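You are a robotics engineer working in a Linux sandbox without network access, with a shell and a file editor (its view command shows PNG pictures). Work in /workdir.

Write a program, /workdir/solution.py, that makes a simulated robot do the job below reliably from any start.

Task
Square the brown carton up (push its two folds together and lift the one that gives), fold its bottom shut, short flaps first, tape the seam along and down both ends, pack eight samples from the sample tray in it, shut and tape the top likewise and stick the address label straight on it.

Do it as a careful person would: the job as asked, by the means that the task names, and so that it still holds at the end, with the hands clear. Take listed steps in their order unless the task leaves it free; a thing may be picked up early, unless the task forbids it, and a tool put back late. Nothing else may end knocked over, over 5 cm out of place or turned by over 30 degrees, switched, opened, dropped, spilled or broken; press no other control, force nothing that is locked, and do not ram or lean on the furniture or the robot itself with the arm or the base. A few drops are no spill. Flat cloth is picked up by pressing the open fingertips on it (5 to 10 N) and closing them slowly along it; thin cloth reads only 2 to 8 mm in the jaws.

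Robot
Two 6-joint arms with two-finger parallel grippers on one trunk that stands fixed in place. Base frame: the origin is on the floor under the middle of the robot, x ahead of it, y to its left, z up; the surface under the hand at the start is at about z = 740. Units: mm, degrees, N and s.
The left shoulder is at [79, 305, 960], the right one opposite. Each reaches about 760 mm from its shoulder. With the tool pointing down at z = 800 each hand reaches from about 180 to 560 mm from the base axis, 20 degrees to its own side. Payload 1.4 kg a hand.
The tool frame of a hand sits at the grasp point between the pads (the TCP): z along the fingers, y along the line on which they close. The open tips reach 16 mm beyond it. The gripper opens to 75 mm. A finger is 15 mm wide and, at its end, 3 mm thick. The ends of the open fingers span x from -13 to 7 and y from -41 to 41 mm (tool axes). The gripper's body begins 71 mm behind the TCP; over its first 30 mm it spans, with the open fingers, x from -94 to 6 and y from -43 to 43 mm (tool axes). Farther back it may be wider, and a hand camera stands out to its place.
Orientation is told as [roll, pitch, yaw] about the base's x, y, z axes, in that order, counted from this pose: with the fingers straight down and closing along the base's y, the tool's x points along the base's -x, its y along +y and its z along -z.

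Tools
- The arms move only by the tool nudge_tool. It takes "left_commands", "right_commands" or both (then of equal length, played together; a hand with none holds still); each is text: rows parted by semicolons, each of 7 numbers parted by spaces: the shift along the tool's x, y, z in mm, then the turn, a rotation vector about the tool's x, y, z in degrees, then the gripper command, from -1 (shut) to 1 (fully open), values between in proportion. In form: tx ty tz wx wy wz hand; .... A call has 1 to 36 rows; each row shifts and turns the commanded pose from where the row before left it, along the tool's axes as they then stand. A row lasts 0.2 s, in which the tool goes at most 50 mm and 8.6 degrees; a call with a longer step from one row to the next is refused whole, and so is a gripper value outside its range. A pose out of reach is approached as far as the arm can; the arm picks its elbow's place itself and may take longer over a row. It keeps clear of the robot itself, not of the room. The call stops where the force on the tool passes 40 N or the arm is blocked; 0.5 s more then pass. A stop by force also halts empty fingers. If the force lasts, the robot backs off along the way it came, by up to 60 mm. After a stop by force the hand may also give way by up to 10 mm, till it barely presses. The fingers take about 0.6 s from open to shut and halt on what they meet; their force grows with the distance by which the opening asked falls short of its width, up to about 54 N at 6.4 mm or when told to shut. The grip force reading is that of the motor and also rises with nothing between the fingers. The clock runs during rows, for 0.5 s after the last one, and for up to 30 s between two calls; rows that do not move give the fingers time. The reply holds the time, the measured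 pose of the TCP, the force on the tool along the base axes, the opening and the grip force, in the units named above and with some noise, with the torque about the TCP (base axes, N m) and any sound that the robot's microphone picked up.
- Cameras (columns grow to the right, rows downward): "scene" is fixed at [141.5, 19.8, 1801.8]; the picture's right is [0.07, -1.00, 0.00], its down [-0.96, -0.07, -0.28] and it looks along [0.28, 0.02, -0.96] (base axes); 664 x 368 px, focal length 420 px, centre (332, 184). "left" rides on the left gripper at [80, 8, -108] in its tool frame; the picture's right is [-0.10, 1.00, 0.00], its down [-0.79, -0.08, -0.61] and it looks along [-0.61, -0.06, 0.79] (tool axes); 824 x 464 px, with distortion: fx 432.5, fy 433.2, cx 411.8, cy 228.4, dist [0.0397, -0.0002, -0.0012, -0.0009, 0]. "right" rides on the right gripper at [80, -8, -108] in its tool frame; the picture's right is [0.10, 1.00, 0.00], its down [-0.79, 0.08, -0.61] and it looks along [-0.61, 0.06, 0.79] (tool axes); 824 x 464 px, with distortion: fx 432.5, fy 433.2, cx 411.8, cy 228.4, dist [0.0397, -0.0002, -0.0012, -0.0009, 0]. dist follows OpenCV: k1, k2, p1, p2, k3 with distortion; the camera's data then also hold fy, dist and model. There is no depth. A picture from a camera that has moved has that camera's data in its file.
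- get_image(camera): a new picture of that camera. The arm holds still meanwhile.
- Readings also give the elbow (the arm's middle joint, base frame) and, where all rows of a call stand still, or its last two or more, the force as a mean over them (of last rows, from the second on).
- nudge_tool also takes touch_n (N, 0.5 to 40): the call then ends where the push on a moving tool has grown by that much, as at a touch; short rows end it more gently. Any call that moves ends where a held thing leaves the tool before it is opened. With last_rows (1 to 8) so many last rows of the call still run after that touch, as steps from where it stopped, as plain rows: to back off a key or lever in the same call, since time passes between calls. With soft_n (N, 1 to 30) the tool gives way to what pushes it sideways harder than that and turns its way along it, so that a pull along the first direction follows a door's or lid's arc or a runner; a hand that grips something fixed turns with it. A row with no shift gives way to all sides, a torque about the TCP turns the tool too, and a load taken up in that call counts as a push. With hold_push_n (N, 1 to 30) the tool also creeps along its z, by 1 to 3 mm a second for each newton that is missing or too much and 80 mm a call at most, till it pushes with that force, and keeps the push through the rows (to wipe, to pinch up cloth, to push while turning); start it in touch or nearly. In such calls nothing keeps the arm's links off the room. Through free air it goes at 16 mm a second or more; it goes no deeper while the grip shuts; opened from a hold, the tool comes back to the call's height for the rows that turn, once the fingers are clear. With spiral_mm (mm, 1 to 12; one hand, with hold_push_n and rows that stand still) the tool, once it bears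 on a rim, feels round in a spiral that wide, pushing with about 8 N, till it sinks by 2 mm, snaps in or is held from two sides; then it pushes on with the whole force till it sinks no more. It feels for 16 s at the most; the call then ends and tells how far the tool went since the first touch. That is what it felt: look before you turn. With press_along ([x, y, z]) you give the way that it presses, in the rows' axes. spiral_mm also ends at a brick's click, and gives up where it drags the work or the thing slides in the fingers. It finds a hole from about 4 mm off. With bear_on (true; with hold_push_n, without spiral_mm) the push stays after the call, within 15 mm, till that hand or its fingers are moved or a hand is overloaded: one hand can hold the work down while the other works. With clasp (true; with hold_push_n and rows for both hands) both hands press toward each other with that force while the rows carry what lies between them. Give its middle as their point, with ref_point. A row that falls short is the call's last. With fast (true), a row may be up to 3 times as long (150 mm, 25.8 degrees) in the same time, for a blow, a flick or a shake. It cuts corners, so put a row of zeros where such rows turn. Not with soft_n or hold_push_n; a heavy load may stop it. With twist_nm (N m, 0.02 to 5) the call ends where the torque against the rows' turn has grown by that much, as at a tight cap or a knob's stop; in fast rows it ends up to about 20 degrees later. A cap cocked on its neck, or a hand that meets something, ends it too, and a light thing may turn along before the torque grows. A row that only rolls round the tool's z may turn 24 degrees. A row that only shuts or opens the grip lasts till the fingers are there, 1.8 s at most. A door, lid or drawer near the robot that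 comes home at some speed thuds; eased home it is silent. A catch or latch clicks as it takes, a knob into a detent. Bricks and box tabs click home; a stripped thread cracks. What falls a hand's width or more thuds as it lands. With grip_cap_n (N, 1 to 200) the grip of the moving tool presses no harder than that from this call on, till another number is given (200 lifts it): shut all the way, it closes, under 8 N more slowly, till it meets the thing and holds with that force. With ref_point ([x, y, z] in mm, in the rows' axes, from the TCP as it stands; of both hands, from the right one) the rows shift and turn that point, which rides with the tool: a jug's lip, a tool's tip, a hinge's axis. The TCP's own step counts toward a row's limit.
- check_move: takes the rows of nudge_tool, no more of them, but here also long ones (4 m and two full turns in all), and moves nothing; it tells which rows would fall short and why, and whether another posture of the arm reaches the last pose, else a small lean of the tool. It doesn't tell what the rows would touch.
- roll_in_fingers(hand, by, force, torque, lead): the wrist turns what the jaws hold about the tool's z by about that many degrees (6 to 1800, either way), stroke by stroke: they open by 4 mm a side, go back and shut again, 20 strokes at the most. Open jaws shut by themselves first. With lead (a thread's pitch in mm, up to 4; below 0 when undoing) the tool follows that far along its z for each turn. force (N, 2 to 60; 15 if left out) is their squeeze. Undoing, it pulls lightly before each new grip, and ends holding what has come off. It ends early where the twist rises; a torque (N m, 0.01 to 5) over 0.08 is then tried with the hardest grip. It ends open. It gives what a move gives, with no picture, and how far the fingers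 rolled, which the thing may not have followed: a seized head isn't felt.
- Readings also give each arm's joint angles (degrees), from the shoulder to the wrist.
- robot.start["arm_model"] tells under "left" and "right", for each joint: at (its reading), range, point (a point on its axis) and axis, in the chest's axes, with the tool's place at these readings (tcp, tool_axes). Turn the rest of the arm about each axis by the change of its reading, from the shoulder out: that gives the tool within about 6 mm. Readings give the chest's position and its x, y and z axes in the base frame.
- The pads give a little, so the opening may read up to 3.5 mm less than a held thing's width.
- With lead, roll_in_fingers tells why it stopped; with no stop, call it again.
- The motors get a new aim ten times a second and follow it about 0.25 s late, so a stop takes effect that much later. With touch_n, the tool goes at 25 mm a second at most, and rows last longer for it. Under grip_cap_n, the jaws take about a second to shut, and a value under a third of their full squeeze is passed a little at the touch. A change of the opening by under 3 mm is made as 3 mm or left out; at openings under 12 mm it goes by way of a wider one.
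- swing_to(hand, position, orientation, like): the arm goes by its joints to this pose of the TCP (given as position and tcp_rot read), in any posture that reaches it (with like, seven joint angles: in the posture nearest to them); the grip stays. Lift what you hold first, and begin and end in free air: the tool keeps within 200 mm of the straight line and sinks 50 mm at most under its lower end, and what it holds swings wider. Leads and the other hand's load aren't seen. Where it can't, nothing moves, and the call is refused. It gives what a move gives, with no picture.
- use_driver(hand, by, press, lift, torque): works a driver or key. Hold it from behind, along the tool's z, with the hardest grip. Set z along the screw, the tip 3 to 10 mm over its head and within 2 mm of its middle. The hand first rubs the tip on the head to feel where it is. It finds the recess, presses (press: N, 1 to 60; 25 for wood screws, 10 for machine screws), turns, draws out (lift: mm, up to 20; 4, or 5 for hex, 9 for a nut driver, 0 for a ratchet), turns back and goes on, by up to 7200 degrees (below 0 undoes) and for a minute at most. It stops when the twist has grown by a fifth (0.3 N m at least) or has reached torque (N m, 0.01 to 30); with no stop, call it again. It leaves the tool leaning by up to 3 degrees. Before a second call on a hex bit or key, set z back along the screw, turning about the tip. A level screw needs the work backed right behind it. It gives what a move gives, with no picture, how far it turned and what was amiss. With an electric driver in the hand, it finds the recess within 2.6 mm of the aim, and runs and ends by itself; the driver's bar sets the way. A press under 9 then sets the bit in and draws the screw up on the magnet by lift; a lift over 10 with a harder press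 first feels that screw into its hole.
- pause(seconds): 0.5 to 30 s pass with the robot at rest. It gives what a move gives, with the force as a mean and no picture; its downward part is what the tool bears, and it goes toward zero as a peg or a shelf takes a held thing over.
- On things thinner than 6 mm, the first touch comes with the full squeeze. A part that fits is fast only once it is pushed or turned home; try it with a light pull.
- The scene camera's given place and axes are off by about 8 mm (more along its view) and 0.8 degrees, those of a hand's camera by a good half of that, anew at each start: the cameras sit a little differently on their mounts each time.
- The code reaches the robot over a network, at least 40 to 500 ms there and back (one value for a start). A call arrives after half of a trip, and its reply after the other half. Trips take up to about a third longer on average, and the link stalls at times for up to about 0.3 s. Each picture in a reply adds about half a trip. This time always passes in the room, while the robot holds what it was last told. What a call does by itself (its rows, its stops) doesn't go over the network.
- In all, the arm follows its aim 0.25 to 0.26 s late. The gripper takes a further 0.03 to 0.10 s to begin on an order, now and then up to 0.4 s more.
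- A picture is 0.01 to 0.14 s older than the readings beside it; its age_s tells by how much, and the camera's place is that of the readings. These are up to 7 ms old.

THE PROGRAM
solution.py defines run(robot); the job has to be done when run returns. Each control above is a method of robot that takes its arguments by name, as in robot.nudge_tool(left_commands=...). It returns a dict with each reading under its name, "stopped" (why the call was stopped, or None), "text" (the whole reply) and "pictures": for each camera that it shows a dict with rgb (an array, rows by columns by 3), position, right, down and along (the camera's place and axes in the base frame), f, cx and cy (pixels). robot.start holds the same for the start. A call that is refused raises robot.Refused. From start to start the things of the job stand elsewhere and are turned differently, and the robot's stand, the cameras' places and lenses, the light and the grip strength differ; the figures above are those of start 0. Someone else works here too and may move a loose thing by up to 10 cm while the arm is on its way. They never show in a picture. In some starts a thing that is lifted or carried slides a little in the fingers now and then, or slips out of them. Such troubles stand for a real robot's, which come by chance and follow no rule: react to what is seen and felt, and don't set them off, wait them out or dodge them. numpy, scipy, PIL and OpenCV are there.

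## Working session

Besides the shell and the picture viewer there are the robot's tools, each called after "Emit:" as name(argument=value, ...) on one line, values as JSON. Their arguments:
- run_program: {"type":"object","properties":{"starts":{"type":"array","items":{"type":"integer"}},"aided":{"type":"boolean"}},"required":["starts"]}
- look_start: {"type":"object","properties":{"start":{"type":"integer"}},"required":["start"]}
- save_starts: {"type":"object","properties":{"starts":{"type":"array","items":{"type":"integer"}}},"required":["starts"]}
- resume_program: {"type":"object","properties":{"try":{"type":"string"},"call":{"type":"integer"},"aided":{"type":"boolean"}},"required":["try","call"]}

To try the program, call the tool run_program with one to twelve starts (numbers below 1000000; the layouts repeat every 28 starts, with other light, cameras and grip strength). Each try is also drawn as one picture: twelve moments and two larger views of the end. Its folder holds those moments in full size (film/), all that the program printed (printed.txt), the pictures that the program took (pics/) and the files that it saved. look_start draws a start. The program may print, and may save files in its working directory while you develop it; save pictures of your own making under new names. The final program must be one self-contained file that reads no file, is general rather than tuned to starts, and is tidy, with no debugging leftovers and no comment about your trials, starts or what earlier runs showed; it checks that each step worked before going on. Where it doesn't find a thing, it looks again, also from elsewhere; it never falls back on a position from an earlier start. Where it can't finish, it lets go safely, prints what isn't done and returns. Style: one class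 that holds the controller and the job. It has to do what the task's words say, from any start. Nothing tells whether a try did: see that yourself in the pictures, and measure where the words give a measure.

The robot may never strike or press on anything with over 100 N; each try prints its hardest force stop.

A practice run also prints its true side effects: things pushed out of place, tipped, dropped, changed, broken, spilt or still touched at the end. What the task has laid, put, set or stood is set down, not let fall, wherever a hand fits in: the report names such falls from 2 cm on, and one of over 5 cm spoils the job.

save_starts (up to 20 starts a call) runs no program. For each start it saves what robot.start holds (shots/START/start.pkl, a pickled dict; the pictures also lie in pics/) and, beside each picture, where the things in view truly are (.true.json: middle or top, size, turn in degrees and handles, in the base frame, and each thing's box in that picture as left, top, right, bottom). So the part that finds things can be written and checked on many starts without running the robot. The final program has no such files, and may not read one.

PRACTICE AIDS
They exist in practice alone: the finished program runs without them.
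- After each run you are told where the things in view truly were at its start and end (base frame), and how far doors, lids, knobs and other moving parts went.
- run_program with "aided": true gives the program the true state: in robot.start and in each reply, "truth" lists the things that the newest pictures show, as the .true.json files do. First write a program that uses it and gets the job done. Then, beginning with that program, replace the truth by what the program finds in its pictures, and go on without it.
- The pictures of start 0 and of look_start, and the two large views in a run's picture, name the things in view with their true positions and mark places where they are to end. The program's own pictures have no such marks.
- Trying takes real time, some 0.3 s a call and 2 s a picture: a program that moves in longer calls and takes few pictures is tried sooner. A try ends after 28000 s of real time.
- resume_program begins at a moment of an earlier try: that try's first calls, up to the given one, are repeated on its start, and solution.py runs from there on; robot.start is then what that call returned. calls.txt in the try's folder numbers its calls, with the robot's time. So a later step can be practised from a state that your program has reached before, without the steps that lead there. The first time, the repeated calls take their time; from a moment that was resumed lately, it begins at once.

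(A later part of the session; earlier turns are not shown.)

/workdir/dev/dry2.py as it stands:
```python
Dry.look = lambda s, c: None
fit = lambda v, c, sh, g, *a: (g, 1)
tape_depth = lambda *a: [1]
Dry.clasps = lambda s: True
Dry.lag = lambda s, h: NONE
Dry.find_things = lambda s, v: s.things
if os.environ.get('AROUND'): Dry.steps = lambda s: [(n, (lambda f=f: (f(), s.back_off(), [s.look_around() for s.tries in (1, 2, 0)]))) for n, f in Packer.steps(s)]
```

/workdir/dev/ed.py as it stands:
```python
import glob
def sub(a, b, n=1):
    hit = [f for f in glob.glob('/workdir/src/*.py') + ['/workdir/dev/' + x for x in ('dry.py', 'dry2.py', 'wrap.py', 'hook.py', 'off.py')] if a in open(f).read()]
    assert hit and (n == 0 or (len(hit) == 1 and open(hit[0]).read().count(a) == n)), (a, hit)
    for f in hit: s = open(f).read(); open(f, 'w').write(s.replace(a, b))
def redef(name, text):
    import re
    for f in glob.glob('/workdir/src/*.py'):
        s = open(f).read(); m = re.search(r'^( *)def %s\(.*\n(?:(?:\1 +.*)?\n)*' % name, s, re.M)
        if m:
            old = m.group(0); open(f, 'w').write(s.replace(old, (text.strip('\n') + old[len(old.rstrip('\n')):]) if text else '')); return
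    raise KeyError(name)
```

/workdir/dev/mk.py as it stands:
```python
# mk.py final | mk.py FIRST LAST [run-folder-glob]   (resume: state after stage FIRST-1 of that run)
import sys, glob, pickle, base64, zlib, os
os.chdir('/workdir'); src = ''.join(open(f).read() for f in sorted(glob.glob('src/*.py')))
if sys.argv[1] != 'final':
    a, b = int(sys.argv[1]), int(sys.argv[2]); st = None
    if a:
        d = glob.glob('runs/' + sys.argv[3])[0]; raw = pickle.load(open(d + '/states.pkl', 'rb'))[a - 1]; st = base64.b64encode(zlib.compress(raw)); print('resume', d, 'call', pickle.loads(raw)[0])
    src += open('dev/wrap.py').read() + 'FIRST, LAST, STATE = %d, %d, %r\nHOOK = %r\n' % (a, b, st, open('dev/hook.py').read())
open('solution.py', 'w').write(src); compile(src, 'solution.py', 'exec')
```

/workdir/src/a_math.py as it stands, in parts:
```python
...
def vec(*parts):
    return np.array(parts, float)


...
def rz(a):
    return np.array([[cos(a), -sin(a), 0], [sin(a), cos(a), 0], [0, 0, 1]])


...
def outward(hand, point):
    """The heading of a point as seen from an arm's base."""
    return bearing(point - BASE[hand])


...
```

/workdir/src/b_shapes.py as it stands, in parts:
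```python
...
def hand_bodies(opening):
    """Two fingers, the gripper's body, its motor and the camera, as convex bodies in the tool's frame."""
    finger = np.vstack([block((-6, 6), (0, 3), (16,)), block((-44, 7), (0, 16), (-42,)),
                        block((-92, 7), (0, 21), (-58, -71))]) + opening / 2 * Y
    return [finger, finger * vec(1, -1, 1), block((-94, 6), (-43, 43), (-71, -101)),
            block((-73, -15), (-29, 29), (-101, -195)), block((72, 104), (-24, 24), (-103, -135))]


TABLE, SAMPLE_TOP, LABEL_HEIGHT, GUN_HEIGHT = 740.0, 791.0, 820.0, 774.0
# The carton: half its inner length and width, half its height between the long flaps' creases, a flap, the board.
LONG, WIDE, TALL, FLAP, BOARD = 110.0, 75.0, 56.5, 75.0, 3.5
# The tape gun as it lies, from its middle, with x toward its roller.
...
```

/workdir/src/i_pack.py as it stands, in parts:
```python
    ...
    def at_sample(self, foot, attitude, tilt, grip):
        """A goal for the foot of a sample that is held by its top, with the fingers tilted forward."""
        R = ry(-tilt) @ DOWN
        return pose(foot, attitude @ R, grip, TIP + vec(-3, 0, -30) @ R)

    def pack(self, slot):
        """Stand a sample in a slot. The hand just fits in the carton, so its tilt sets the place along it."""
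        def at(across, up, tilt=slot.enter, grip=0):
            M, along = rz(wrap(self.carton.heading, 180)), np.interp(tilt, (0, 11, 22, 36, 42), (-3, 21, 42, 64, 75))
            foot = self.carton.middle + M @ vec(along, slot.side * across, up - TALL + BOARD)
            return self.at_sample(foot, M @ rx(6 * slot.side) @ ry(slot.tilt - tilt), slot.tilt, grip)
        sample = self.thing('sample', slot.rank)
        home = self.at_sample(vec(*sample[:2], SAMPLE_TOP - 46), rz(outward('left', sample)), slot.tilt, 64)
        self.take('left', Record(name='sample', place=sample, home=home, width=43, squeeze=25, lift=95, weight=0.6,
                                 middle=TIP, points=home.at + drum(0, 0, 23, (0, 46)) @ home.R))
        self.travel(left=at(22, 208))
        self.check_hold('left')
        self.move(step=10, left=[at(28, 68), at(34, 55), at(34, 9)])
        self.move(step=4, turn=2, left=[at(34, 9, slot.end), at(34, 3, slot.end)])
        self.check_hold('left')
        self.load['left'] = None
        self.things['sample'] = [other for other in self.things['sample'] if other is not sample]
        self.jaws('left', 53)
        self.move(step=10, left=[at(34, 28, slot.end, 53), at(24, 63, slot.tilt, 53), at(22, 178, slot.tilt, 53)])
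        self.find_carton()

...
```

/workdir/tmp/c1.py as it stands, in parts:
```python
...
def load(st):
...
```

```bash
cat /tmp/bash_jobs.1000/912ca4449c8a/stdout /tmp/bash_jobs.1000/912ca4449c8a/stderr
```

```text
t 1105.4000000000012
t 1109.200000000001
7 tip_over:944/travel:620 r turn J4+ 8:4
12 pack:1135/take:637 l body 7:14
12 pack:1135/take:638 l body 7:14
12 pack:1135/take:640 l body 7:5
18 pack:1145 l turn J3- 0:7 1:7 3:5 5:5 7:7 8:12
18 pack:1145 l turn J3- 14:7 16:5 19:5 21:5 24:7
18 pack:1146/travel:620 l turn J3- 0:4 1:4 7:4 8:7
18 pack:1146/travel:620 l turn J3- 14:4 24:4
19 pack:1137/travel:620 l turn J3- 14:4
19 pack:1145 l turn J3- 0:7 1:7 3:5 5:5 7:7 8:12
19 pack:1145 l turn J3- 14:7 16:5 19:5 21:5 24:7
19 pack:1146/travel:620 l turn J3- 0:4 1:4 7:4 8:7
19 pack:1146/travel:620 l turn J3- 14:4 24:4
22 crease:1004/lead:990 r body 0:5 1:5 3:5 5:5 7:5 8:5
22 crease:1004/lead:990 r body 14:5 16:5 19:5 21:5 24:5
22 crease:1006/lead:990 r body 0:3 1:3 3:3 5:3 7:3 8:3
22 crease:1006/lead:990 r body 14:3 16:3 19:3 21:3 24:3
24 bring:999/lead:990 r body 0:1 1:2 3:1 5:1 7:2 8:2
24 bring:999/lead:990 r body 14:2 16:1 19:1 21:1 24:2
24 pinching:978/let_go:629 r body 0:1 1:2 3:1 5:1 7:2 8:2
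24 pinching:978/let_go:629 r body 14:2 16:1 19:1 21:1 24:2
24 pinching:978/let_go:630 r body 0:2 1:1 3:1 5:1 7:1 8:1
24 pinching:978/let_go:630 r body 14:1 16:1 19:1 21:1 24:1
24 roll_tape:1082/roll:1048 r column 0:-18 1:-16 7:-16 8:-16
24 roll_tape:1082/roll:1048 r column 14:-16 24:-16
24 roll_tape:1085/roll:1048 r column 14:-20 24:-20
24 roll_tape:1085/roll:1048 r column 1:-20 7:-20 8:-20
24 tape:1109/roll_tape:1088 r column 0:-13 1:-11 7:-11 8:-11
24 tape:1109/roll_tape:1088 r column 14:-11 24:-11
25 label:1168/take_label:1157 r body 5:12 7:12
25 label:1168/take_label:1158 r body 5:5 7:5
25 label:1168/take_label:1159 r body 5:1 7:1
25 label:1173 r turn J3+ 0:5 1:6 7:6 8:6
25 label:1173 r turn J3+ 14:6 24:6
25 label:1174 r turn J3+ 0:5 1:5 7:5 8:5
25 label:1174 r turn J3+ 14:5 24:5
/dev/vda        252G  2.6G   79G   4% /
1.0G	runs
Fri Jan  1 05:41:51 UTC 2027
```

```bash
cd /workdir; cat > tmp/e.py <<'EOF'
exec(open('/workdir/dev/ed.py').read())
sub('''        home = self.at_sample(vec(*sample[:2], SAMPLE_TOP - 46), rz(outward('left', sample)), slot.tilt, 64)
''', '''        home = min((self.at_sample(vec(*sample[:2], SAMPLE_TOP - 46), rz(outward('left', sample) - turn), slot.tilt, 64)
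                    for turn in range(0, 71, 10)), key=crowding)
''')
sub('''

TABLE, SAMPLE_TOP''', '''

def crowding(goal):
    """How far the hand's camera would come too near to the robot's trunk."""
    camera = goal.p + hand_bodies(0)[-1] @ goal.R.T
    return max(0, np.minimum(180 - camera[:, 0], 876 - camera[:, 2]).max())


TABLE, SAMPLE_TOP''')
EOF
python tmp/e.py; timeout 300 python dev/dry.py 10 19 7 | grep -v "^1[89] pack:11.. l turn\|^1[89] pack:11../travel"; python dev/mk.py 0 30; cp -r src bak/src_082
```

```text
t 748.0000000000013
12 pack:1142/take:643 l body 7:14
12 pack:1142/take:644 l body 7:14
12 pack:1142/take:646 l body 7:5
```

```bash
cd /workdir; V=body timeout 300 python dev/dry.py 12 12 7 | tail -8 | cut -c1-150; python - <<'EOF'
import pickle
L=pickle.load(open('dev/layouts.pkl','rb'))
print([ (x['centre'] if isinstance(x,dict) else x)[:2] for x in L[7]['samples']])
EOF
```

```text
12 pack:1142/take:644 left 14 tip 282,495,775 pt 104,24,-103 carton 375,-15,798 -41,13,137,10,90,0
12 pack:1142/take:644 left 14 tip 282,495,775 pt 104,24,-103 carton 375,-15,798 -41,13,137,10,90,0
12 pack:1142/take:644 left 14 tip 282,495,775 pt 104,24,-103 carton 375,-15,798 -41,13,137,10,90,0
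12 pack:1142/take:646 left 5 tip 282,495,789 pt 104,24,-103 carton 375,-15,798 -41,11,136,13,90,0
t 548.2000000000005
12 pack:1142/take:643 l body 7:14
12 pack:1142/take:644 l body 7:14
12 pack:1142/take:646 l body 7:5
[(432.0, 456.0), (336.0, 393.0), (280.0, 493.0), (356.0, 474.0), (508.0, 437.0), (260.0, 411.0), (487.0, 356.0), (412.0, 374.0)]
```

```bash
cd /workdir; python - <<'EOF'
exec(open('/workdir/dev/ed.py').read())
sub("for turn in range(0, 71, 10)), key=crowding)", "for turn in sorted(range(-70, 71, 10), key=abs)), key=crowding)")
EOF
python dev/mk.py 0 30
```

```text
(no output)
```

Emit:
run_program(starts=[28,31,33,35,36,38,41,44,47,51], aided=true)

```text
start 28: the program crashed; ended at 0 s after 0 calls; force stops 0; side effects: none; picture: runs/082_start28/film.png
truly, at the start (base frame, mm): brown carton middle [400.0, 99.0, 742.0], turned -90.0 degrees; sample middle [437.0, 299.0, 768.0], turned 90.0 degrees; brown carton inside top [350.0, 99.0, 818.0], turned -90.0 degrees; sample middle [360.0, 287.0, 768.0], turned 104.0 degrees; sample middle [424.0, 382.0, 768.0], turned 97.0 degrees; sample middle [501.0, 395.0, 768.0], turned 108.0 degrees; sample middle [591.0, 324.0, 768.0], turned 87.0 degrees; sample middle [578.0, 407.0, 768.0], turned 94.0 degrees; sample middle [347.0, 370.0, 768.0], turned 111.0 degrees; sample middle [514.0, 312.0, 768.0], turned 101.0 degrees; address label middle [426.0, -384.0, 820.0], turned -92.0 degrees; brown carton front bottom flap middle [306.0, 99.0, 742.0], turned to 0.0 degrees (shut 90.0, open 0.0); brown carton left bottom flap middle [310.0, 134.0, 748.0], turned to 0.0 degrees (shut 90.0, open 0.0); brown carton back bottom flap middle [306.0, -51.0, 751.0], turned to 0.0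 degrees (shut 90.0, open 0.0); sample tray middle [469.0, 347.0, 746.0], turned 99.0 degrees; brown carton left wall middle [400.0, 134.0, 748.0], turned to 2.0 degrees (shut 90.0, open 0.0)
truly, at the end (base frame, mm): brown carton middle [400.0, 99.0, 742.0], turned -90.0 degrees; sample middle [437.0, 299.0, 768.0], turned 90.0 degrees; brown carton inside top [350.0, 99.0, 818.0], turned -90.0 degrees; sample middle [360.0, 287.0, 768.0], turned 104.0 degrees; sample middle [424.0, 382.0, 768.0], turned 97.0 degrees; sample middle [501.0, 395.0, 768.0], turned 108.0 degrees; sample middle [591.0, 324.0, 768.0], turned 87.0 degrees; sample middle [578.0, 407.0, 768.0], turned 94.0 degrees; sample middle [347.0, 370.0, 768.0], turned 111.0 degrees; sample middle [514.0, 312.0, 768.0], turned 101.0 degrees; address label middle [426.0, -384.0, 820.0], turned -92.0 degrees; brown carton front bottom flap middle [306.0, 99.0, 742.0], turned to 0.0 degrees (shut 90.0, open 0.0); brown carton left bottom flap middle [310.0, 134.0, 748.0], turned to 0.0 degrees (shut 90.0, open 0.0); brown carton back bottom flap middle [306.0, -51.0, 751.0], turned to 0.0 degrees (shut 90.0, open 0.0); sample tray middle [469.0, 347.0, 746.0], turned 99.0 degrees; brown carton left wall middle [400.0, 134.0, 748.0], turned to 2.0 degrees (shut 90.0, open 0.0)
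truly, parts that move: brown carton front bottom flap turns from 90 (shut) to 0 (open) degrees: 0 at the start, 0 to 0 on the way, 0 at the end; brown carton left bottom flap turns from 90 (shut) to 0 (open) degrees: 0 at the start, 0 to 0 on the way, 0 at the end; brown carton back bottom flap turns from 90 (shut) to 0 (open) degrees: 0 at the start, 0 to 0 on the way, 0 at the end; brown carton left wall turns from 90 (shut) to 0 (open) degrees: 2 at the start, 2 to 2 on the way, 2 at the end
Traceback (most recent call last):
  File "solution.py", line 1277, in run
    say('== %d %s #%d t%.0f' % (k, getattr(step, 'func', step).__name__, spy.n, job.reply['time'])); globals()['STAGE'] = k; job.attempt(step)
    ~~~^^^^^^^^^^^^^^^^^^^^^^^^^^^^^^^^^^^^^^^^^^^^^^^^^^^^^^^^^^^^^^^^^^^^^^^^^^^^^^^^^^^^^^^^^^^^
  File "solution.py", line 1249, in say
    def say(*a): print(*a, file=LOG); LOG.flush()
                 ~~~~~^^^^^^^^^^^^^^
TypeError: print() got an unexpected keyword argument 'file'

During handling of the above exception, another exception occurred:

Traceback (most recent call last):
  File "solution.py", line 1282, in run
    msg = 'FAIL #%d %r %s' % (spy.n, e, [(f.name, f.lineno) for f in traceback.extract_tb(e.__traceback__)][1:6]); print(msg)
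                                                                                                                   ~~~~~^^^^^
  File "solution.py", line 1266, in print
    say('!!', *a, at); builtins.print(globals().get('STAGE'), '#%d' % SPY.n, *[str(x)[:110] for x in a])
    ~~~^^^^^^^^^^^^^^
  File "solution.py", line 1249, in say
    def say(*a): print(*a, file=LOG); LOG.flush()
                 ~~~~~^^^^^^^^^^^^^^
TypeError: print() got an unexpected keyword argument 'file'

start 31: the program crashed; ended at 0 s after 0 calls; force stops 0; side effects: none; picture: runs/082_start31/film.png
truly, at the start (base frame, mm): sample middle [479.0, 507.0, 768.0], turned -112.0 degrees; brown carton inside top [398.0, 177.0, 818.0], turned -118.0 degrees; sample middle [383.0, 444.0, 768.0], turned -94.0 degrees; sample middle [327.0, 543.0, 768.0], turned -115.0 degrees; sample middle [459.0, 425.0, 768.0], turned -105.0 degrees; sample middle [403.0, 525.0, 768.0], turned -101.0 degrees; sample middle [307.0, 462.0, 768.0], turned -108.0 degrees; sample middle [535.0, 407.0, 768.0], turned -91.0 degrees; sample middle [554.0, 489.0, 768.0], turned -98.0 degrees; address label middle [435.0, -364.0, 820.0], turned -90.0 degrees; brown carton back bottom flap middle [290.0, 65.0, 751.0], turned to 0.0 degrees (shut 90.0, open 0.0); brown carton right bottom flap middle [277.0, 32.0, 744.0], turned to -0.0 degrees (shut 90.0, open 0.0); brown carton back wall middle [373.0, 21.0, 751.0], turned to 178.0 degrees (shut 90.0, open 0.0); brown carton front bottom flap middle [359.0, 198.0, 742.0], turned to 0.0 degrees (shut 90.0, open 0.0); brown carton back top flap middle [456.0, -22.0, 751.0], turned to 0.0 degrees (shut 90.0, open 0.0); brown carton left bottom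 flap middle [379.0, 227.0, 748.0], turned to 0.0 degrees (shut 90.0, open 0.0)
truly, at the end (base frame, mm): sample middle [479.0, 507.0, 768.0], turned -112.0 degrees; brown carton inside top [398.0, 177.0, 818.0], turned -118.0 degrees; sample middle [383.0, 444.0, 768.0], turned -94.0 degrees; sample middle [327.0, 543.0, 768.0], turned -115.0 degrees; sample middle [459.0, 425.0, 768.0], turned -105.0 degrees; sample middle [403.0, 525.0, 768.0], turned -101.0 degrees; sample middle [307.0, 462.0, 768.0], turned -108.0 degrees; sample middle [535.0, 407.0, 768.0], turned -91.0 degrees; sample middle [554.0, 489.0, 768.0], turned -98.0 degrees; address label middle [435.0, -364.0, 820.0], turned -90.0 degrees; brown carton back bottom flap middle [290.0, 65.0, 751.0], turned to 0.0 degrees (shut 90.0, open 0.0); brown carton right bottom flap middle [277.0, 32.0, 744.0], turned to -0.0 degrees (shut 90.0, open 0.0); brown carton back wall middle [373.0, 21.0, 751.0], turned to 178.0 degrees (shut 90.0, open 0.0); brown carton front bottom flap middle [359.0, 198.0, 742.0], turned to 0.0 degrees (shut 90.0, open 0.0); brown carton back top flap middle [456.0, -22.0, 751.0], turned to 0.0 degrees (shut 90.0, open 0.0); brown carton left bottom flap middle [379.0, 227.0, 748.0], turned to 0.0 degrees (shut 90.0, open 0.0)
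truly, parts that move: brown carton back bottom flap turns from 90 (shut) to 0 (open) degrees: 0 at the start, 0 to 0 on the way, 0 at the end; brown carton right bottom flap turns from 90 (shut) to 0 (open) degrees: -0 at the start, -0 to -0 on the way, -0 at the end; brown carton back wall turns from 90 (shut) to 0 (open) degrees: 178 at the start, 178 to 178 on the way, 178 at the end; brown carton front bottom flap turns from 90 (shut) to 0 (open) degrees: 0 at the start, 0 to 0 on the way, 0 at the end; brown carton back top flap turns from 90 (shut) to 0 (open) degrees: 0 at the start, 0 to 0 on the way, 0 at the end; brown carton left bottom flap turns from 90 (shut) to 0 (open) degrees: 0 at the start, 0 to 0 on the way, 0 at the end
Traceback (most recent call last):
  File "solution.py", line 1277, in run
    say('== %d %s #%d t%.0f' % (k, getattr(step, 'func', step).__name__, spy.n, job.reply['time'])); globals()['STAGE'] = k; job.attempt(step)
    ~~~^^^^^^^^^^^^^^^^^^^^^^^^^^^^^^^^^^^^^^^^^^^^^^^^^^^^^^^^^^^^^^^^^^^^^^^^^^^^^^^^^^^^^^^^^^^^
  File "solution.py", line 1249, in say
    def say(*a): print(*a, file=LOG); LOG.flush()
                 ~~~~~^^^^^^^^^^^^^^
TypeError: print() got an unexpected keyword argument 'file'

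During handling of the above exception, another exception occurred:

Traceback (most recent call last):
  File "solution.py", line 1282, in run
    msg = 'FAIL #%d %r %s' % (spy.n, e, [(f.name, f.lineno) for f in traceback.extract_tb(e.__traceback__)][1:6]); print(msg)
                                                                                                                   ~~~~~^^^^^
  File "solution.py", line 1266, in print
    say('!!', *a, at); builtins.print(globals().get('STAGE'), '#%d' % SPY.n, *[str(x)[:110] for x in a])
    ~~~^^^^^^^^^^^^^^
  File "solution.py", line 1249, in say
    def say(*a): print(*a, file=LOG); LOG.flush()
                 ~~~~~^^^^^^^^^^^^^^
TypeError: print() got an unexpected keyword argument 'file'

start 33: the program crashed; ended at 0 s after 0 calls; force stops 0; side effects: none; picture: runs/082_start33/film.png
truly, at the start (base frame, mm): brown carton middle [349.0, 166.0, 742.0], turned -114.0 degrees; sample middle [344.0, 602.0, 768.0], turned -143.0 degrees; brown carton inside top [304.0, 186.0, 818.0], turned -114.0 degrees; sample middle [403.0, 551.0, 768.0], turned -129.0 degrees; sample middle [520.0, 448.0, 768.0], turned -126.0 degrees; sample middle [462.0, 499.0, 768.0], turned -140.0 degrees; sample middle [406.0, 436.0, 768.0], turned -133.0 degrees; sample middle [348.0, 488.0, 768.0], turned -122.0 degrees; sample middle [465.0, 385.0, 768.0], turned -119.0 degrees; sample middle [289.0, 539.0, 768.0], turned -136.0 degrees; address label middle [385.0, -364.0, 820.0], turned -90.0 degrees; brown carton back wall middle [289.0, 29.0, 751.0], turned to 178.0 degrees (shut 90.0, open 0.0); brown carton back bottom flap middle [203.0, 66.0, 751.0], turned to 0.0 degrees (shut 90.0, open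 0.0); brown carton back top flap middle [375.0, -9.0, 751.0], turned to 0.0 degrees (shut 90.0, open 0.0); sample tray middle [405.0, 494.0, 746.0], turned -131.0 degrees; brown carton front bottom flap middle [263.0, 204.0, 742.0], turned to 0.0 degrees (shut 90.0, open 0.0)
truly, at the end (base frame, mm): brown carton middle [349.0, 166.0, 742.0], turned -114.0 degrees; sample middle [344.0, 602.0, 768.0], turned -143.0 degrees; brown carton inside top [304.0, 186.0, 818.0], turned -114.0 degrees; sample middle [403.0, 551.0, 768.0], turned -129.0 degrees; sample middle [520.0, 448.0, 768.0], turned -126.0 degrees; sample middle [462.0, 499.0, 768.0], turned -140.0 degrees; sample middle [406.0, 436.0, 768.0], turned -133.0 degrees; sample middle [348.0, 488.0, 768.0], turned -122.0 degrees; sample middle [465.0, 385.0, 768.0], turned -119.0 degrees; sample middle [289.0, 539.0, 768.0], turned -136.0 degrees; address label middle [385.0, -364.0, 820.0], turned -90.0 degrees; brown carton back wall middle [289.0, 29.0, 751.0], turned to 178.0 degrees (shut 90.0, open 0.0); brown carton back bottom flap middle [203.0, 66.0, 751.0], turned to 0.0 degrees (shut 90.0, open 0.0); brown carton back top flap middle [375.0, -9.0, 751.0], turned to 0.0 degrees (shut 90.0, open 0.0); sample tray middle [405.0, 494.0, 746.0], turned -131.0 degrees; brown carton front bottom flap middle [263.0, 204.0, 742.0], turned to 0.0 degrees (shut 90.0, open 0.0)
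truly, parts that move: brown carton back wall turns from 90 (shut) to 0 (open) degrees: 178 at the start, 178 to 178 on the way, 178 at the end; brown carton back bottom flap turns from 90 (shut) to 0 (open) degrees: 0 at the start, 0 to 0 on the way, 0 at the end; brown carton back top flap turns from 90 (shut) to 0 (open) degrees: 0 at the start, 0 to 0 on the way, 0 at the end; brown carton front bottom flap turns from 90 (shut) to 0 (open) degrees: 0 at the start, 0 to 0 on the way, 0 at the end
Traceback (most recent call last):
  File "solution.py", line 1277, in run
    say('== %d %s #%d t%.0f' % (k, getattr(step, 'func', step).__name__, spy.n, job.reply['time'])); globals()['STAGE'] = k; job.attempt(step)
    ~~~^^^^^^^^^^^^^^^^^^^^^^^^^^^^^^^^^^^^^^^^^^^^^^^^^^^^^^^^^^^^^^^^^^^^^^^^^^^^^^^^^^^^^^^^^^^^
  File "solution.py", line 1249, in say
    def say(*a): print(*a, file=LOG); LOG.flush()
                 ~~~~~^^^^^^^^^^^^^^
TypeError: print() got an unexpected keyword argument 'file'

During handling of the above exception, another exception occurred:

Traceback (most recent call last):
  File "solution.py", line 1282, in run
    msg = 'FAIL #%d %r %s' % (spy.n, e, [(f.name, f.lineno) for f in traceback.extract_tb(e.__traceback__)][1:6]); print(msg)
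                                                                                                                   ~~~~~^^^^^
  File "solution.py", line 1266, in print
    say('!!', *a, at); builtins.print(globals().get('STAGE'), '#%d' % SPY.n, *[str(x)[:110] for x in a])
    ~~~^^^^^^^^^^^^^^
  File "solution.py", line 1249, in say
    def say(*a): print(*a, file=LOG); LOG.flush()
                 ~~~~~^^^^^^^^^^^^^^
TypeError: print() got an unexpected keyword argument 'file'

start 35: the program crashed; ended at 0 s after 0 calls; force stops 0; side effects: none; picture: runs/082_start35/film.png
truly, at the start (base frame, mm): brown carton middle [296.0, 117.0, 742.0], turned -92.0 degrees; sample middle [356.0, 474.0, 768.0], turned -102.0 degrees; brown carton inside top [246.0, 119.0, 818.0], turned -92.0 degrees; sample middle [507.0, 437.0, 768.0], turned -99.0 degrees; sample middle [487.0, 356.0, 768.0], turned -92.0 degrees; sample middle [336.0, 393.0, 768.0], turned -95.0 degrees; sample middle [412.0, 374.0, 768.0], turned -106.0 degrees; sample middle [432.0, 456.0, 768.0], turned -113.0 degrees; sample middle [280.0, 493.0, 768.0], turned -116.0 degrees; sample middle [260.0, 412.0, 768.0], turned -109.0 degrees; address label middle [385.0, -414.0, 820.0], turned -90.0 degrees; brown carton back wall middle [289.0, -33.0, 751.0], turned to 178.0 degrees (shut 90.0, open 0.0); brown carton back bottom flap middle [195.0, -29.0, 751.0], turned to 0.0 degrees (shut 90.0, open 0.0); sample tray middle [384.0, 424.0, 746.0], turned -104.0 degrees; brown carton back top flap middle [383.0, -37.0, 751.0], turned to 0.0 degrees (shut 90.0, open 0.0); brown carton left wall middle [297.0, 152.0, 748.0], turned to 2.0 degrees (shut 90.0, open 0.0)
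truly, at the end (base frame, mm): brown carton middle [296.0, 117.0, 742.0], turned -92.0 degrees; sample middle [356.0, 474.0, 768.0], turned -102.0 degrees; brown carton inside top [246.0, 119.0, 818.0], turned -92.0 degrees; sample middle [507.0, 437.0, 768.0], turned -99.0 degrees; sample middle [487.0, 356.0, 768.0], turned -92.0 degrees; sample middle [336.0, 393.0, 768.0], turned -95.0 degrees; sample middle [412.0, 374.0, 768.0], turned -106.0 degrees; sample middle [432.0, 456.0, 768.0], turned -113.0 degrees; sample middle [280.0, 493.0, 768.0], turned -116.0 degrees; sample middle [260.0, 412.0, 768.0], turned -109.0 degrees; address label middle [385.0, -414.0, 820.0], turned -90.0 degrees; brown carton back wall middle [289.0, -33.0, 751.0], turned to 178.0 degrees (shut 90.0, open 0.0); brown carton back bottom flap middle [195.0, -29.0, 751.0], turned to 0.0 degrees (shut 90.0, open 0.0); sample tray middle [384.0, 424.0, 746.0], turned -104.0 degrees; brown carton back top flap middle [383.0, -37.0, 751.0], turned to 0.0 degrees (shut 90.0, open 0.0); brown carton left wall middle [297.0, 152.0, 748.0], turned to 2.0 degrees (shut 90.0, open 0.0)
truly, parts that move: brown carton back wall turns from 90 (shut) to 0 (open) degrees: 178 at the start, 178 to 178 on the way, 178 at the end; brown carton back bottom flap turns from 90 (shut) to 0 (open) degrees: 0 at the start, 0 to 0 on the way, 0 at the end; brown carton back top flap turns from 90 (shut) to 0 (open) degrees: 0 at the start, 0 to 0 on the way, 0 at the end; brown carton left wall turns from 90 (shut) to 0 (open) degrees: 2 at the start, 2 to 2 on the way, 2 at the end
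Traceback (most recent call last):
  File "solution.py", line 1277, in run
    say('== %d %s #%d t%.0f' % (k, getattr(step, 'func', step).__name__, spy.n, job.reply['time'])); globals()['STAGE'] = k; job.attempt(step)
    ~~~^^^^^^^^^^^^^^^^^^^^^^^^^^^^^^^^^^^^^^^^^^^^^^^^^^^^^^^^^^^^^^^^^^^^^^^^^^^^^^^^^^^^^^^^^^^^
  File "solution.py", line 1249, in say
    def say(*a): print(*a, file=LOG); LOG.flush()
                 ~~~~~^^^^^^^^^^^^^^
TypeError: print() got an unexpected keyword argument 'file'

During handling of the above exception, another exception occurred:

Traceback (most recent call last):
  File "solution.py", line 1282, in run
    msg = 'FAIL #%d %r %s' % (spy.n, e, [(f.name, f.lineno) for f in traceback.extract_tb(e.__traceback__)][1:6]); print(msg)
                                                                                                                   ~~~~~^^^^^
  File "solution.py", line 1266, in print
    say('!!', *a, at); builtins.print(globals().get('STAGE'), '#%d' % SPY.n, *[str(x)[:110] for x in a])
    ~~~^^^^^^^^^^^^^^
  File "solution.py", line 1249, in say
    def say(*a): print(*a, file=LOG); LOG.flush()
                 ~~~~~^^^^^^^^^^^^^^
TypeError: print() got an unexpected keyword argument 'file'

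start 36: the program crashed; ended at 0 s after 0 calls; force stops 0; side effects: none; picture: runs/082_start36/film.png
truly, at the start (base frame, mm): brown carton middle [405.0, -64.0, 742.0], turned -103.0 degrees; sample middle [462.0, 144.0, 768.0], turned -11.0 degrees; brown carton inside top [357.0, -53.0, 818.0], turned -103.0 degrees; sample middle [457.0, 378.0, 768.0], turned 6.0 degrees; sample middle [541.0, 380.0, 768.0], turned 13.0 degrees; sample middle [546.0, 146.0, 768.0], turned -4.0 degrees; sample middle [461.0, 222.0, 768.0], turned 3.0 degrees; sample middle [459.0, 300.0, 768.0], turned -8.0 degrees; sample middle [543.0, 302.0, 768.0], turned -1.0 degrees; sample middle [544.0, 224.0, 768.0], turned 10.0 degrees; brown carton left bottom flap middle [325.0, -10.0, 748.0], turned to 0.0 degrees (shut 90.0, open 0.0); brown carton front bottom flap middle [314.0, -44.0, 742.0], turned to 0.0 degrees (shut 90.0, open 0.0); brown carton back bottom flap middle [281.0, -190.0, 751.0], turned to 0.0 degrees (shut 90.0, open 0.0); brown carton left wall middle [413.0, -30.0, 748.0], turned to 2.0 degrees (shut 90.0, open 0.0); sample tray middle [502.0, 262.0, 746.0], turned 1.0 degrees; brown carton back wall middle [372.0, -210.0, 751.0], turned to 178.0 degrees (shut 90.0, open 0.0)
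truly, at the end (base frame, mm): brown carton middle [405.0, -64.0, 742.0], turned -103.0 degrees; sample middle [462.0, 144.0, 768.0], turned -11.0 degrees; brown carton inside top [357.0, -53.0, 818.0], turned -103.0 degrees; sample middle [457.0, 378.0, 768.0], turned 6.0 degrees; sample middle [541.0, 380.0, 768.0], turned 13.0 degrees; sample middle [546.0, 146.0, 768.0], turned -4.0 degrees; sample middle [461.0, 222.0, 768.0], turned 3.0 degrees; sample middle [459.0, 300.0, 768.0], turned -8.0 degrees; sample middle [543.0, 302.0, 768.0], turned -1.0 degrees; sample middle [544.0, 224.0, 768.0], turned 10.0 degrees; brown carton left bottom flap middle [325.0, -10.0, 748.0], turned to 0.0 degrees (shut 90.0, open 0.0); brown carton front bottom flap middle [314.0, -44.0, 742.0], turned to 0.0 degrees (shut 90.0, open 0.0); brown carton back bottom flap middle [281.0, -190.0, 751.0], turned to 0.0 degrees (shut 90.0, open 0.0); brown carton left wall middle [413.0, -30.0, 748.0], turned to 2.0 degrees (shut 90.0, open 0.0); sample tray middle [502.0, 262.0, 746.0], turned 1.0 degrees; brown carton back wall middle [372.0, -210.0, 751.0], turned to 178.0 degrees (shut 90.0, open 0.0)
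truly, parts that move: brown carton left bottom flap turns from 90 (shut) to 0 (open) degrees: 0 at the start, 0 to 0 on the way, 0 at the end; brown carton front bottom flap turns from 90 (shut) to 0 (open) degrees: 0 at the start, 0 to 0 on the way, 0 at the end; brown carton back bottom flap turns from 90 (shut) to 0 (open) degrees: 0 at the start, 0 to 0 on the way, 0 at the end; brown carton left wall turns from 90 (shut) to 0 (open) degrees: 2 at the start, 2 to 2 on the way, 2 at the end; brown carton back wall turns from 90 (shut) to 0 (open) degrees: 178 at the start, 178 to 178 on the way, 178 at the end
Traceback (most recent call last):
  File "solution.py", line 1277, in run
    say('== %d %s #%d t%.0f' % (k, getattr(step, 'func', step).__name__, spy.n, job.reply['time'])); globals()['STAGE'] = k; job.attempt(step)
    ~~~^^^^^^^^^^^^^^^^^^^^^^^^^^^^^^^^^^^^^^^^^^^^^^^^^^^^^^^^^^^^^^^^^^^^^^^^^^^^^^^^^^^^^^^^^^^^
  File "solution.py", line 1249, in say
    def say(*a): print(*a, file=LOG); LOG.flush()
                 ~~~~~^^^^^^^^^^^^^^
TypeError: print() got an unexpected keyword argument 'file'

During handling of the above exception, another exception occurred:

Traceback (most recent call last):
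  File "solution.py", line 1282, in run
    msg = 'FAIL #%d %r %s' % (spy.n, e, [(f.name, f.lineno) for f in traceback.extract_tb(e.__traceback__)][1:6]); print(msg)
                                                                                                                   ~~~~~^^^^^
  File "solution.py", line 1266, in print
    say('!!', *a, at); builtins.print(globals().get('STAGE'), '#%d' % SPY.n, *[str(x)[:110] for x in a])
    ~~~^^^^^^^^^^^^^^
  File "solution.py", line 1249, in say
    def say(*a): print(*a, file=LOG); LOG.flush()
                 ~~~~~^^^^^^^^^^^^^^
TypeError: print() got an unexpected keyword argument 'file'

start 38: the program crashed; ended at 0 s after 0 calls; force stops 0; side effects: none; picture: runs/082_start38/film.png
truly, at the start (base frame, mm): brown carton middle [399.0, 94.0, 742.0], turned -106.0 degrees; sample middle [477.0, 411.0, 768.0], turned 82.0 degrees; brown carton inside top [351.0, 108.0, 818.0], turned -106.0 degrees; sample middle [377.0, 353.0, 768.0], turned 64.0 degrees; sample middle [303.0, 376.0, 768.0], turned 78.0 degrees; sample middle [551.0, 388.0, 768.0], turned 68.0 degrees; sample middle [452.0, 330.0, 768.0], turned 75.0 degrees; sample middle [526.0, 307.0, 768.0], turned 61.0 degrees; sample middle [328.0, 457.0, 768.0], turned 85.0 degrees; sample middle [402.0, 434.0, 768.0], turned 71.0 degrees; brown carton back bottom flap middle [268.0, -25.0, 751.0], turned to 0.0 degrees (shut 90.0, open 0.0); brown carton back wall middle [359.0, -50.0, 751.0], turned to 178.0 degrees (shut 90.0, open 0.0); brown carton front bottom flap middle [309.0, 120.0, 742.0], turned to 0.0 degrees (shut 90.0, open 0.0); brown carton left bottom flap middle [322.0, 152.0, 748.0], turned to 0.0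 degrees (shut 90.0, open 0.0); brown carton left wall middle [409.0, 128.0, 748.0], turned to 2.0 degrees (shut 90.0, open 0.0); brown carton back top flap middle [449.0, -75.0, 751.0], turned to 0.0 degrees (shut 90.0, open 0.0)
truly, at the end (base frame, mm): brown carton middle [399.0, 94.0, 742.0], turned -106.0 degrees; sample middle [477.0, 411.0, 768.0], turned 82.0 degrees; brown carton inside top [351.0, 108.0, 818.0], turned -106.0 degrees; sample middle [377.0, 353.0, 768.0], turned 64.0 degrees; sample middle [303.0, 376.0, 768.0], turned 78.0 degrees; sample middle [551.0, 388.0, 768.0], turned 68.0 degrees; sample middle [452.0, 330.0, 768.0], turned 75.0 degrees; sample middle [526.0, 307.0, 768.0], turned 61.0 degrees; sample middle [328.0, 457.0, 768.0], turned 85.0 degrees; sample middle [402.0, 434.0, 768.0], turned 71.0 degrees; brown carton back bottom flap middle [268.0, -25.0, 751.0], turned to 0.0 degrees (shut 90.0, open 0.0); brown carton back wall middle [359.0, -50.0, 751.0], turned to 178.0 degrees (shut 90.0, open 0.0); brown carton front bottom flap middle [309.0, 120.0, 742.0], turned to 0.0 degrees (shut 90.0, open 0.0); brown carton left bottom flap middle [322.0, 152.0, 748.0], turned to 0.0 degrees (shut 90.0, open 0.0); brown carton left wall middle [409.0, 128.0, 748.0], turned to 2.0 degrees (shut 90.0, open 0.0); brown carton back top flap middle [449.0, -75.0, 751.0], turned to 0.0 degrees (shut 90.0, open 0.0)
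truly, parts that move: brown carton back bottom flap turns from 90 (shut) to 0 (open) degrees: 0 at the start, 0 to 0 on the way, 0 at the end; brown carton back wall turns from 90 (shut) to 0 (open) degrees: 178 at the start, 178 to 178 on the way, 178 at the end; brown carton front bottom flap turns from 90 (shut) to 0 (open) degrees: 0 at the start, 0 to 0 on the way, 0 at the end; brown carton left bottom flap turns from 90 (shut) to 0 (open) degrees: 0 at the start, 0 to 0 on the way, 0 at the end; brown carton left wall turns from 90 (shut) to 0 (open) degrees: 2 at the start, 2 to 2 on the way, 2 at the end; brown carton back top flap turns from 90 (shut) to 0 (open) degrees: 0 at the start, 0 to 0 on the way, 0 at the end
Traceback (most recent call last):
  File "solution.py", line 1277, in run
    say('== %d %s #%d t%.0f' % (k, getattr(step, 'func', step).__name__, spy.n, job.reply['time'])); globals()['STAGE'] = k; job.attempt(step)
    ~~~^^^^^^^^^^^^^^^^^^^^^^^^^^^^^^^^^^^^^^^^^^^^^^^^^^^^^^^^^^^^^^^^^^^^^^^^^^^^^^^^^^^^^^^^^^^^
  File "solution.py", line 1249, in say
    def say(*a): print(*a, file=LOG); LOG.flush()
                 ~~~~~^^^^^^^^^^^^^^
TypeError: print() got an unexpected keyword argument 'file'

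During handling of the above exception, another exception occurred:

Traceback (most recent call last):
  File "solution.py", line 1282, in run
    msg = 'FAIL #%d %r %s' % (spy.n, e, [(f.name, f.lineno) for f in traceback.extract_tb(e.__traceback__)][1:6]); print(msg)
                                                                                                                   ~~~~~^^^^^
  File "solution.py", line 1266, in print
    say('!!', *a, at); builtins.print(globals().get('STAGE'), '#%d' % SPY.n, *[str(x)[:110] for x in a])
    ~~~^^^^^^^^^^^^^^
  File "solution.py", line 1249, in say
    def say(*a): print(*a, file=LOG); LOG.flush()
                 ~~~~~^^^^^^^^^^^^^^
TypeError: print() got an unexpected keyword argument 'file'

start 41: the program crashed; ended at 0 s after 0 calls; force stops 0; side effects: none; picture: runs/082_start41/film.png
truly, at the start (base frame, mm): brown carton middle [494.0, 110.0, 742.0], turned -95.0 degrees; sample middle [567.0, 499.0, 768.0], turned -62.0 degrees; brown carton inside top [445.0, 114.0, 818.0], turned -95.0 degrees; sample middle [351.0, 410.0, 768.0], turned -79.0 degrees; sample middle [527.0, 392.0, 768.0], turned -69.0 degrees; sample middle [423.0, 440.0, 768.0], turned -65.0 degrees; sample middle [455.0, 362.0, 768.0], turned -58.0 degrees; sample middle [383.0, 332.0, 768.0], turned -72.0 degrees; sample middle [495.0, 469.0, 768.0], turned -76.0 degrees; sample middle [599.0, 422.0, 768.0], turned -55.0 degrees; address label middle [485.0, -414.0, 820.0], turned -90.0 degrees; brown carton back bottom flap middle [389.0, -32.0, 751.0], turned to 0.0 degrees (shut 90.0, open 0.0); brown carton front bottom flap middle [401.0, 118.0, 742.0], turned to 0.0 degrees (shut 90.0, open 0.0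); brown carton left bottom flap middle [407.0, 152.0, 748.0], turned to 0.0 degrees (shut 90.0, open 0.0); brown carton back wall middle [482.0, -39.0, 751.0], turned to 178.0 degrees (shut 90.0, open 0.0); brown carton left wall middle [497.0, 145.0, 748.0], turned to 2.0 degrees (shut 90.0, open 0.0)
truly, at the end (base frame, mm): brown carton middle [494.0, 110.0, 742.0], turned -95.0 degrees; sample middle [567.0, 499.0, 768.0], turned -62.0 degrees; brown carton inside top [445.0, 114.0, 818.0], turned -95.0 degrees; sample middle [351.0, 410.0, 768.0], turned -79.0 degrees; sample middle [527.0, 392.0, 768.0], turned -69.0 degrees; sample middle [423.0, 440.0, 768.0], turned -65.0 degrees; sample middle [455.0, 362.0, 768.0], turned -58.0 degrees; sample middle [383.0, 332.0, 768.0], turned -72.0 degrees; sample middle [495.0, 469.0, 768.0], turned -76.0 degrees; sample middle [599.0, 422.0, 768.0], turned -55.0 degrees; address label middle [485.0, -414.0, 820.0], turned -90.0 degrees; brown carton back bottom flap middle [389.0, -32.0, 751.0], turned to 0.0 degrees (shut 90.0, open 0.0); brown carton front bottom flap middle [401.0, 118.0, 742.0], turned to 0.0 degrees (shut 90.0, open 0.0); brown carton left bottom flap middle [407.0, 152.0, 748.0], turned to 0.0 degrees (shut 90.0, open 0.0); brown carton back wall middle [482.0, -39.0, 751.0], turned to 178.0 degrees (shut 90.0, open 0.0); brown carton left wall middle [497.0, 145.0, 748.0], turned to 2.0 degrees (shut 90.0, open 0.0)
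truly, parts that move: brown carton back bottom flap turns from 90 (shut) to 0 (open) degrees: 0 at the start, 0 to 0 on the way, 0 at the end; brown carton front bottom flap turns from 90 (shut) to 0 (open) degrees: 0 at the start, 0 to 0 on the way, 0 at the end; brown carton left bottom flap turns from 90 (shut) to 0 (open) degrees: 0 at the start, 0 to 0 on the way, 0 at the end; brown carton back wall turns from 90 (shut) to 0 (open) degrees: 178 at the start, 178 to 178 on the way, 178 at the end; brown carton left wall turns from 90 (shut) to 0 (open) degrees: 2 at the start, 2 to 2 on the way, 2 at the end
Traceback (most recent call last):
  File "solution.py", line 1277, in run
    say('== %d %s #%d t%.0f' % (k, getattr(step, 'func', step).__name__, spy.n, job.reply['time'])); globals()['STAGE'] = k; job.attempt(step)
    ~~~^^^^^^^^^^^^^^^^^^^^^^^^^^^^^^^^^^^^^^^^^^^^^^^^^^^^^^^^^^^^^^^^^^^^^^^^^^^^^^^^^^^^^^^^^^^^
  File "solution.py", line 1249, in say
    def say(*a): print(*a, file=LOG); LOG.flush()
                 ~~~~~^^^^^^^^^^^^^^
TypeError: print() got an unexpected keyword argument 'file'

During handling of the above exception, another exception occurred:

Traceback (most recent call last):
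  File "solution.py", line 1282, in run
    msg = 'FAIL #%d %r %s' % (spy.n, e, [(f.name, f.lineno) for f in traceback.extract_tb(e.__traceback__)][1:6]); print(msg)
                                                                                                                   ~~~~~^^^^^
  File "solution.py", line 1266, in print
    say('!!', *a, at); builtins.print(globals().get('STAGE'), '#%d' % SPY.n, *[str(x)[:110] for x in a])
    ~~~^^^^^^^^^^^^^^
  File "solution.py", line 1249, in say
    def say(*a): print(*a, file=LOG); LOG.flush()
                 ~~~~~^^^^^^^^^^^^^^
TypeError: print() got an unexpected keyword argument 'file'

start 44: the program crashed; ended at 0 s after 0 calls; force stops 0; side effects: none; picture: runs/082_start44/film.png
truly, at the start (base frame, mm): sample middle [667.0, 436.0, 768.0], turned -71.0 degrees; brown carton inside top [463.0, 188.0, 818.0], turned -78.0 degrees; sample middle [435.0, 407.0, 768.0], turned -88.0 degrees; sample middle [512.0, 417.0, 768.0], turned -74.0 degrees; sample middle [657.0, 519.0, 768.0], turned -78.0 degrees; sample middle [425.0, 491.0, 768.0], turned -95.0 degrees; sample middle [579.0, 510.0, 768.0], turned -92.0 degrees; sample middle [590.0, 426.0, 768.0], turned -85.0 degrees; sample middle [502.0, 500.0, 768.0], turned -81.0 degrees; address label middle [535.0, -364.0, 820.0], turned -90.0 degrees; brown carton back bottom flap middle [451.0, 33.0, 751.0], turned to 0.0 degrees (shut 90.0, open 0.0); brown carton right bottom flap middle [462.0, -1.0, 744.0], turned to -0.0 degrees (shut 90.0, open 0.0); brown carton front bottom flap middle [420.0, 179.0, 742.0], turned to 0.0 degrees (shut 90.0, open 0.0); brown carton left bottom flap middle [417.0, 214.0, 748.0],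 turned to 0.0 degrees (shut 90.0, open 0.0); brown carton back wall middle [543.0, 52.0, 751.0], turned to 178.0 degrees (shut 90.0, open 0.0); brown carton left wall middle [505.0, 233.0, 748.0], turned to 2.0 degrees (shut 90.0, open 0.0)
truly, at the end (base frame, mm): sample middle [667.0, 436.0, 768.0], turned -71.0 degrees; brown carton inside top [463.0, 188.0, 818.0], turned -78.0 degrees; sample middle [435.0, 407.0, 768.0], turned -88.0 degrees; sample middle [512.0, 417.0, 768.0], turned -74.0 degrees; sample middle [657.0, 519.0, 768.0], turned -78.0 degrees; sample middle [425.0, 491.0, 768.0], turned -95.0 degrees; sample middle [579.0, 510.0, 768.0], turned -92.0 degrees; sample middle [590.0, 426.0, 768.0], turned -85.0 degrees; sample middle [502.0, 500.0, 768.0], turned -81.0 degrees; address label middle [535.0, -364.0, 820.0], turned -90.0 degrees; brown carton back bottom flap middle [451.0, 33.0, 751.0], turned to 0.0 degrees (shut 90.0, open 0.0); brown carton right bottom flap middle [462.0, -1.0, 744.0], turned to -0.0 degrees (shut 90.0, open 0.0); brown carton front bottom flap middle [420.0, 179.0, 742.0], turned to 0.0 degrees (shut 90.0, open 0.0); brown carton left bottom flap middle [417.0, 214.0, 748.0], turned to 0.0 degrees (shut 90.0, open 0.0); brown carton back wall middle [543.0, 52.0, 751.0], turned to 178.0 degrees (shut 90.0, open 0.0); brown carton left wall middle [505.0, 233.0, 748.0], turned to 2.0 degrees (shut 90.0, open 0.0)
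truly, parts that move: brown carton back bottom flap turns from 90 (shut) to 0 (open) degrees: 0 at the start, 0 to 0 on the way, 0 at the end; brown carton right bottom flap turns from 90 (shut) to 0 (open) degrees: -0 at the start, -0 to -0 on the way, -0 at the end; brown carton front bottom flap turns from 90 (shut) to 0 (open) degrees: 0 at the start, 0 to 0 on the way, 0 at the end; brown carton left bottom flap turns from 90 (shut) to 0 (open) degrees: 0 at the start, 0 to 0 on the way, 0 at the end; brown carton back wall turns from 90 (shut) to 0 (open) degrees: 178 at the start, 178 to 178 on the way, 178 at the end; brown carton left wall turns from 90 (shut) to 0 (open) degrees: 2 at the start, 2 to 2 on the way, 2 at the end
Traceback (most recent call last):
  File "solution.py", line 1277, in run
    say('== %d %s #%d t%.0f' % (k, getattr(step, 'func', step).__name__, spy.n, job.reply['time'])); globals()['STAGE'] = k; job.attempt(step)
    ~~~^^^^^^^^^^^^^^^^^^^^^^^^^^^^^^^^^^^^^^^^^^^^^^^^^^^^^^^^^^^^^^^^^^^^^^^^^^^^^^^^^^^^^^^^^^^^
  File "solution.py", line 1249, in say
    def say(*a): print(*a, file=LOG); LOG.flush()
                 ~~~~~^^^^^^^^^^^^^^
TypeError: print() got an unexpected keyword argument 'file'

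During handling of the above exception, another exception occurred:

Traceback (most recent call last):
  File "solution.py", line 1282, in run
    msg = 'FAIL #%d %r %s' % (spy.n, e, [(f.name, f.lineno) for f in traceback.extract_tb(e.__traceback__)][1:6]); print(msg)
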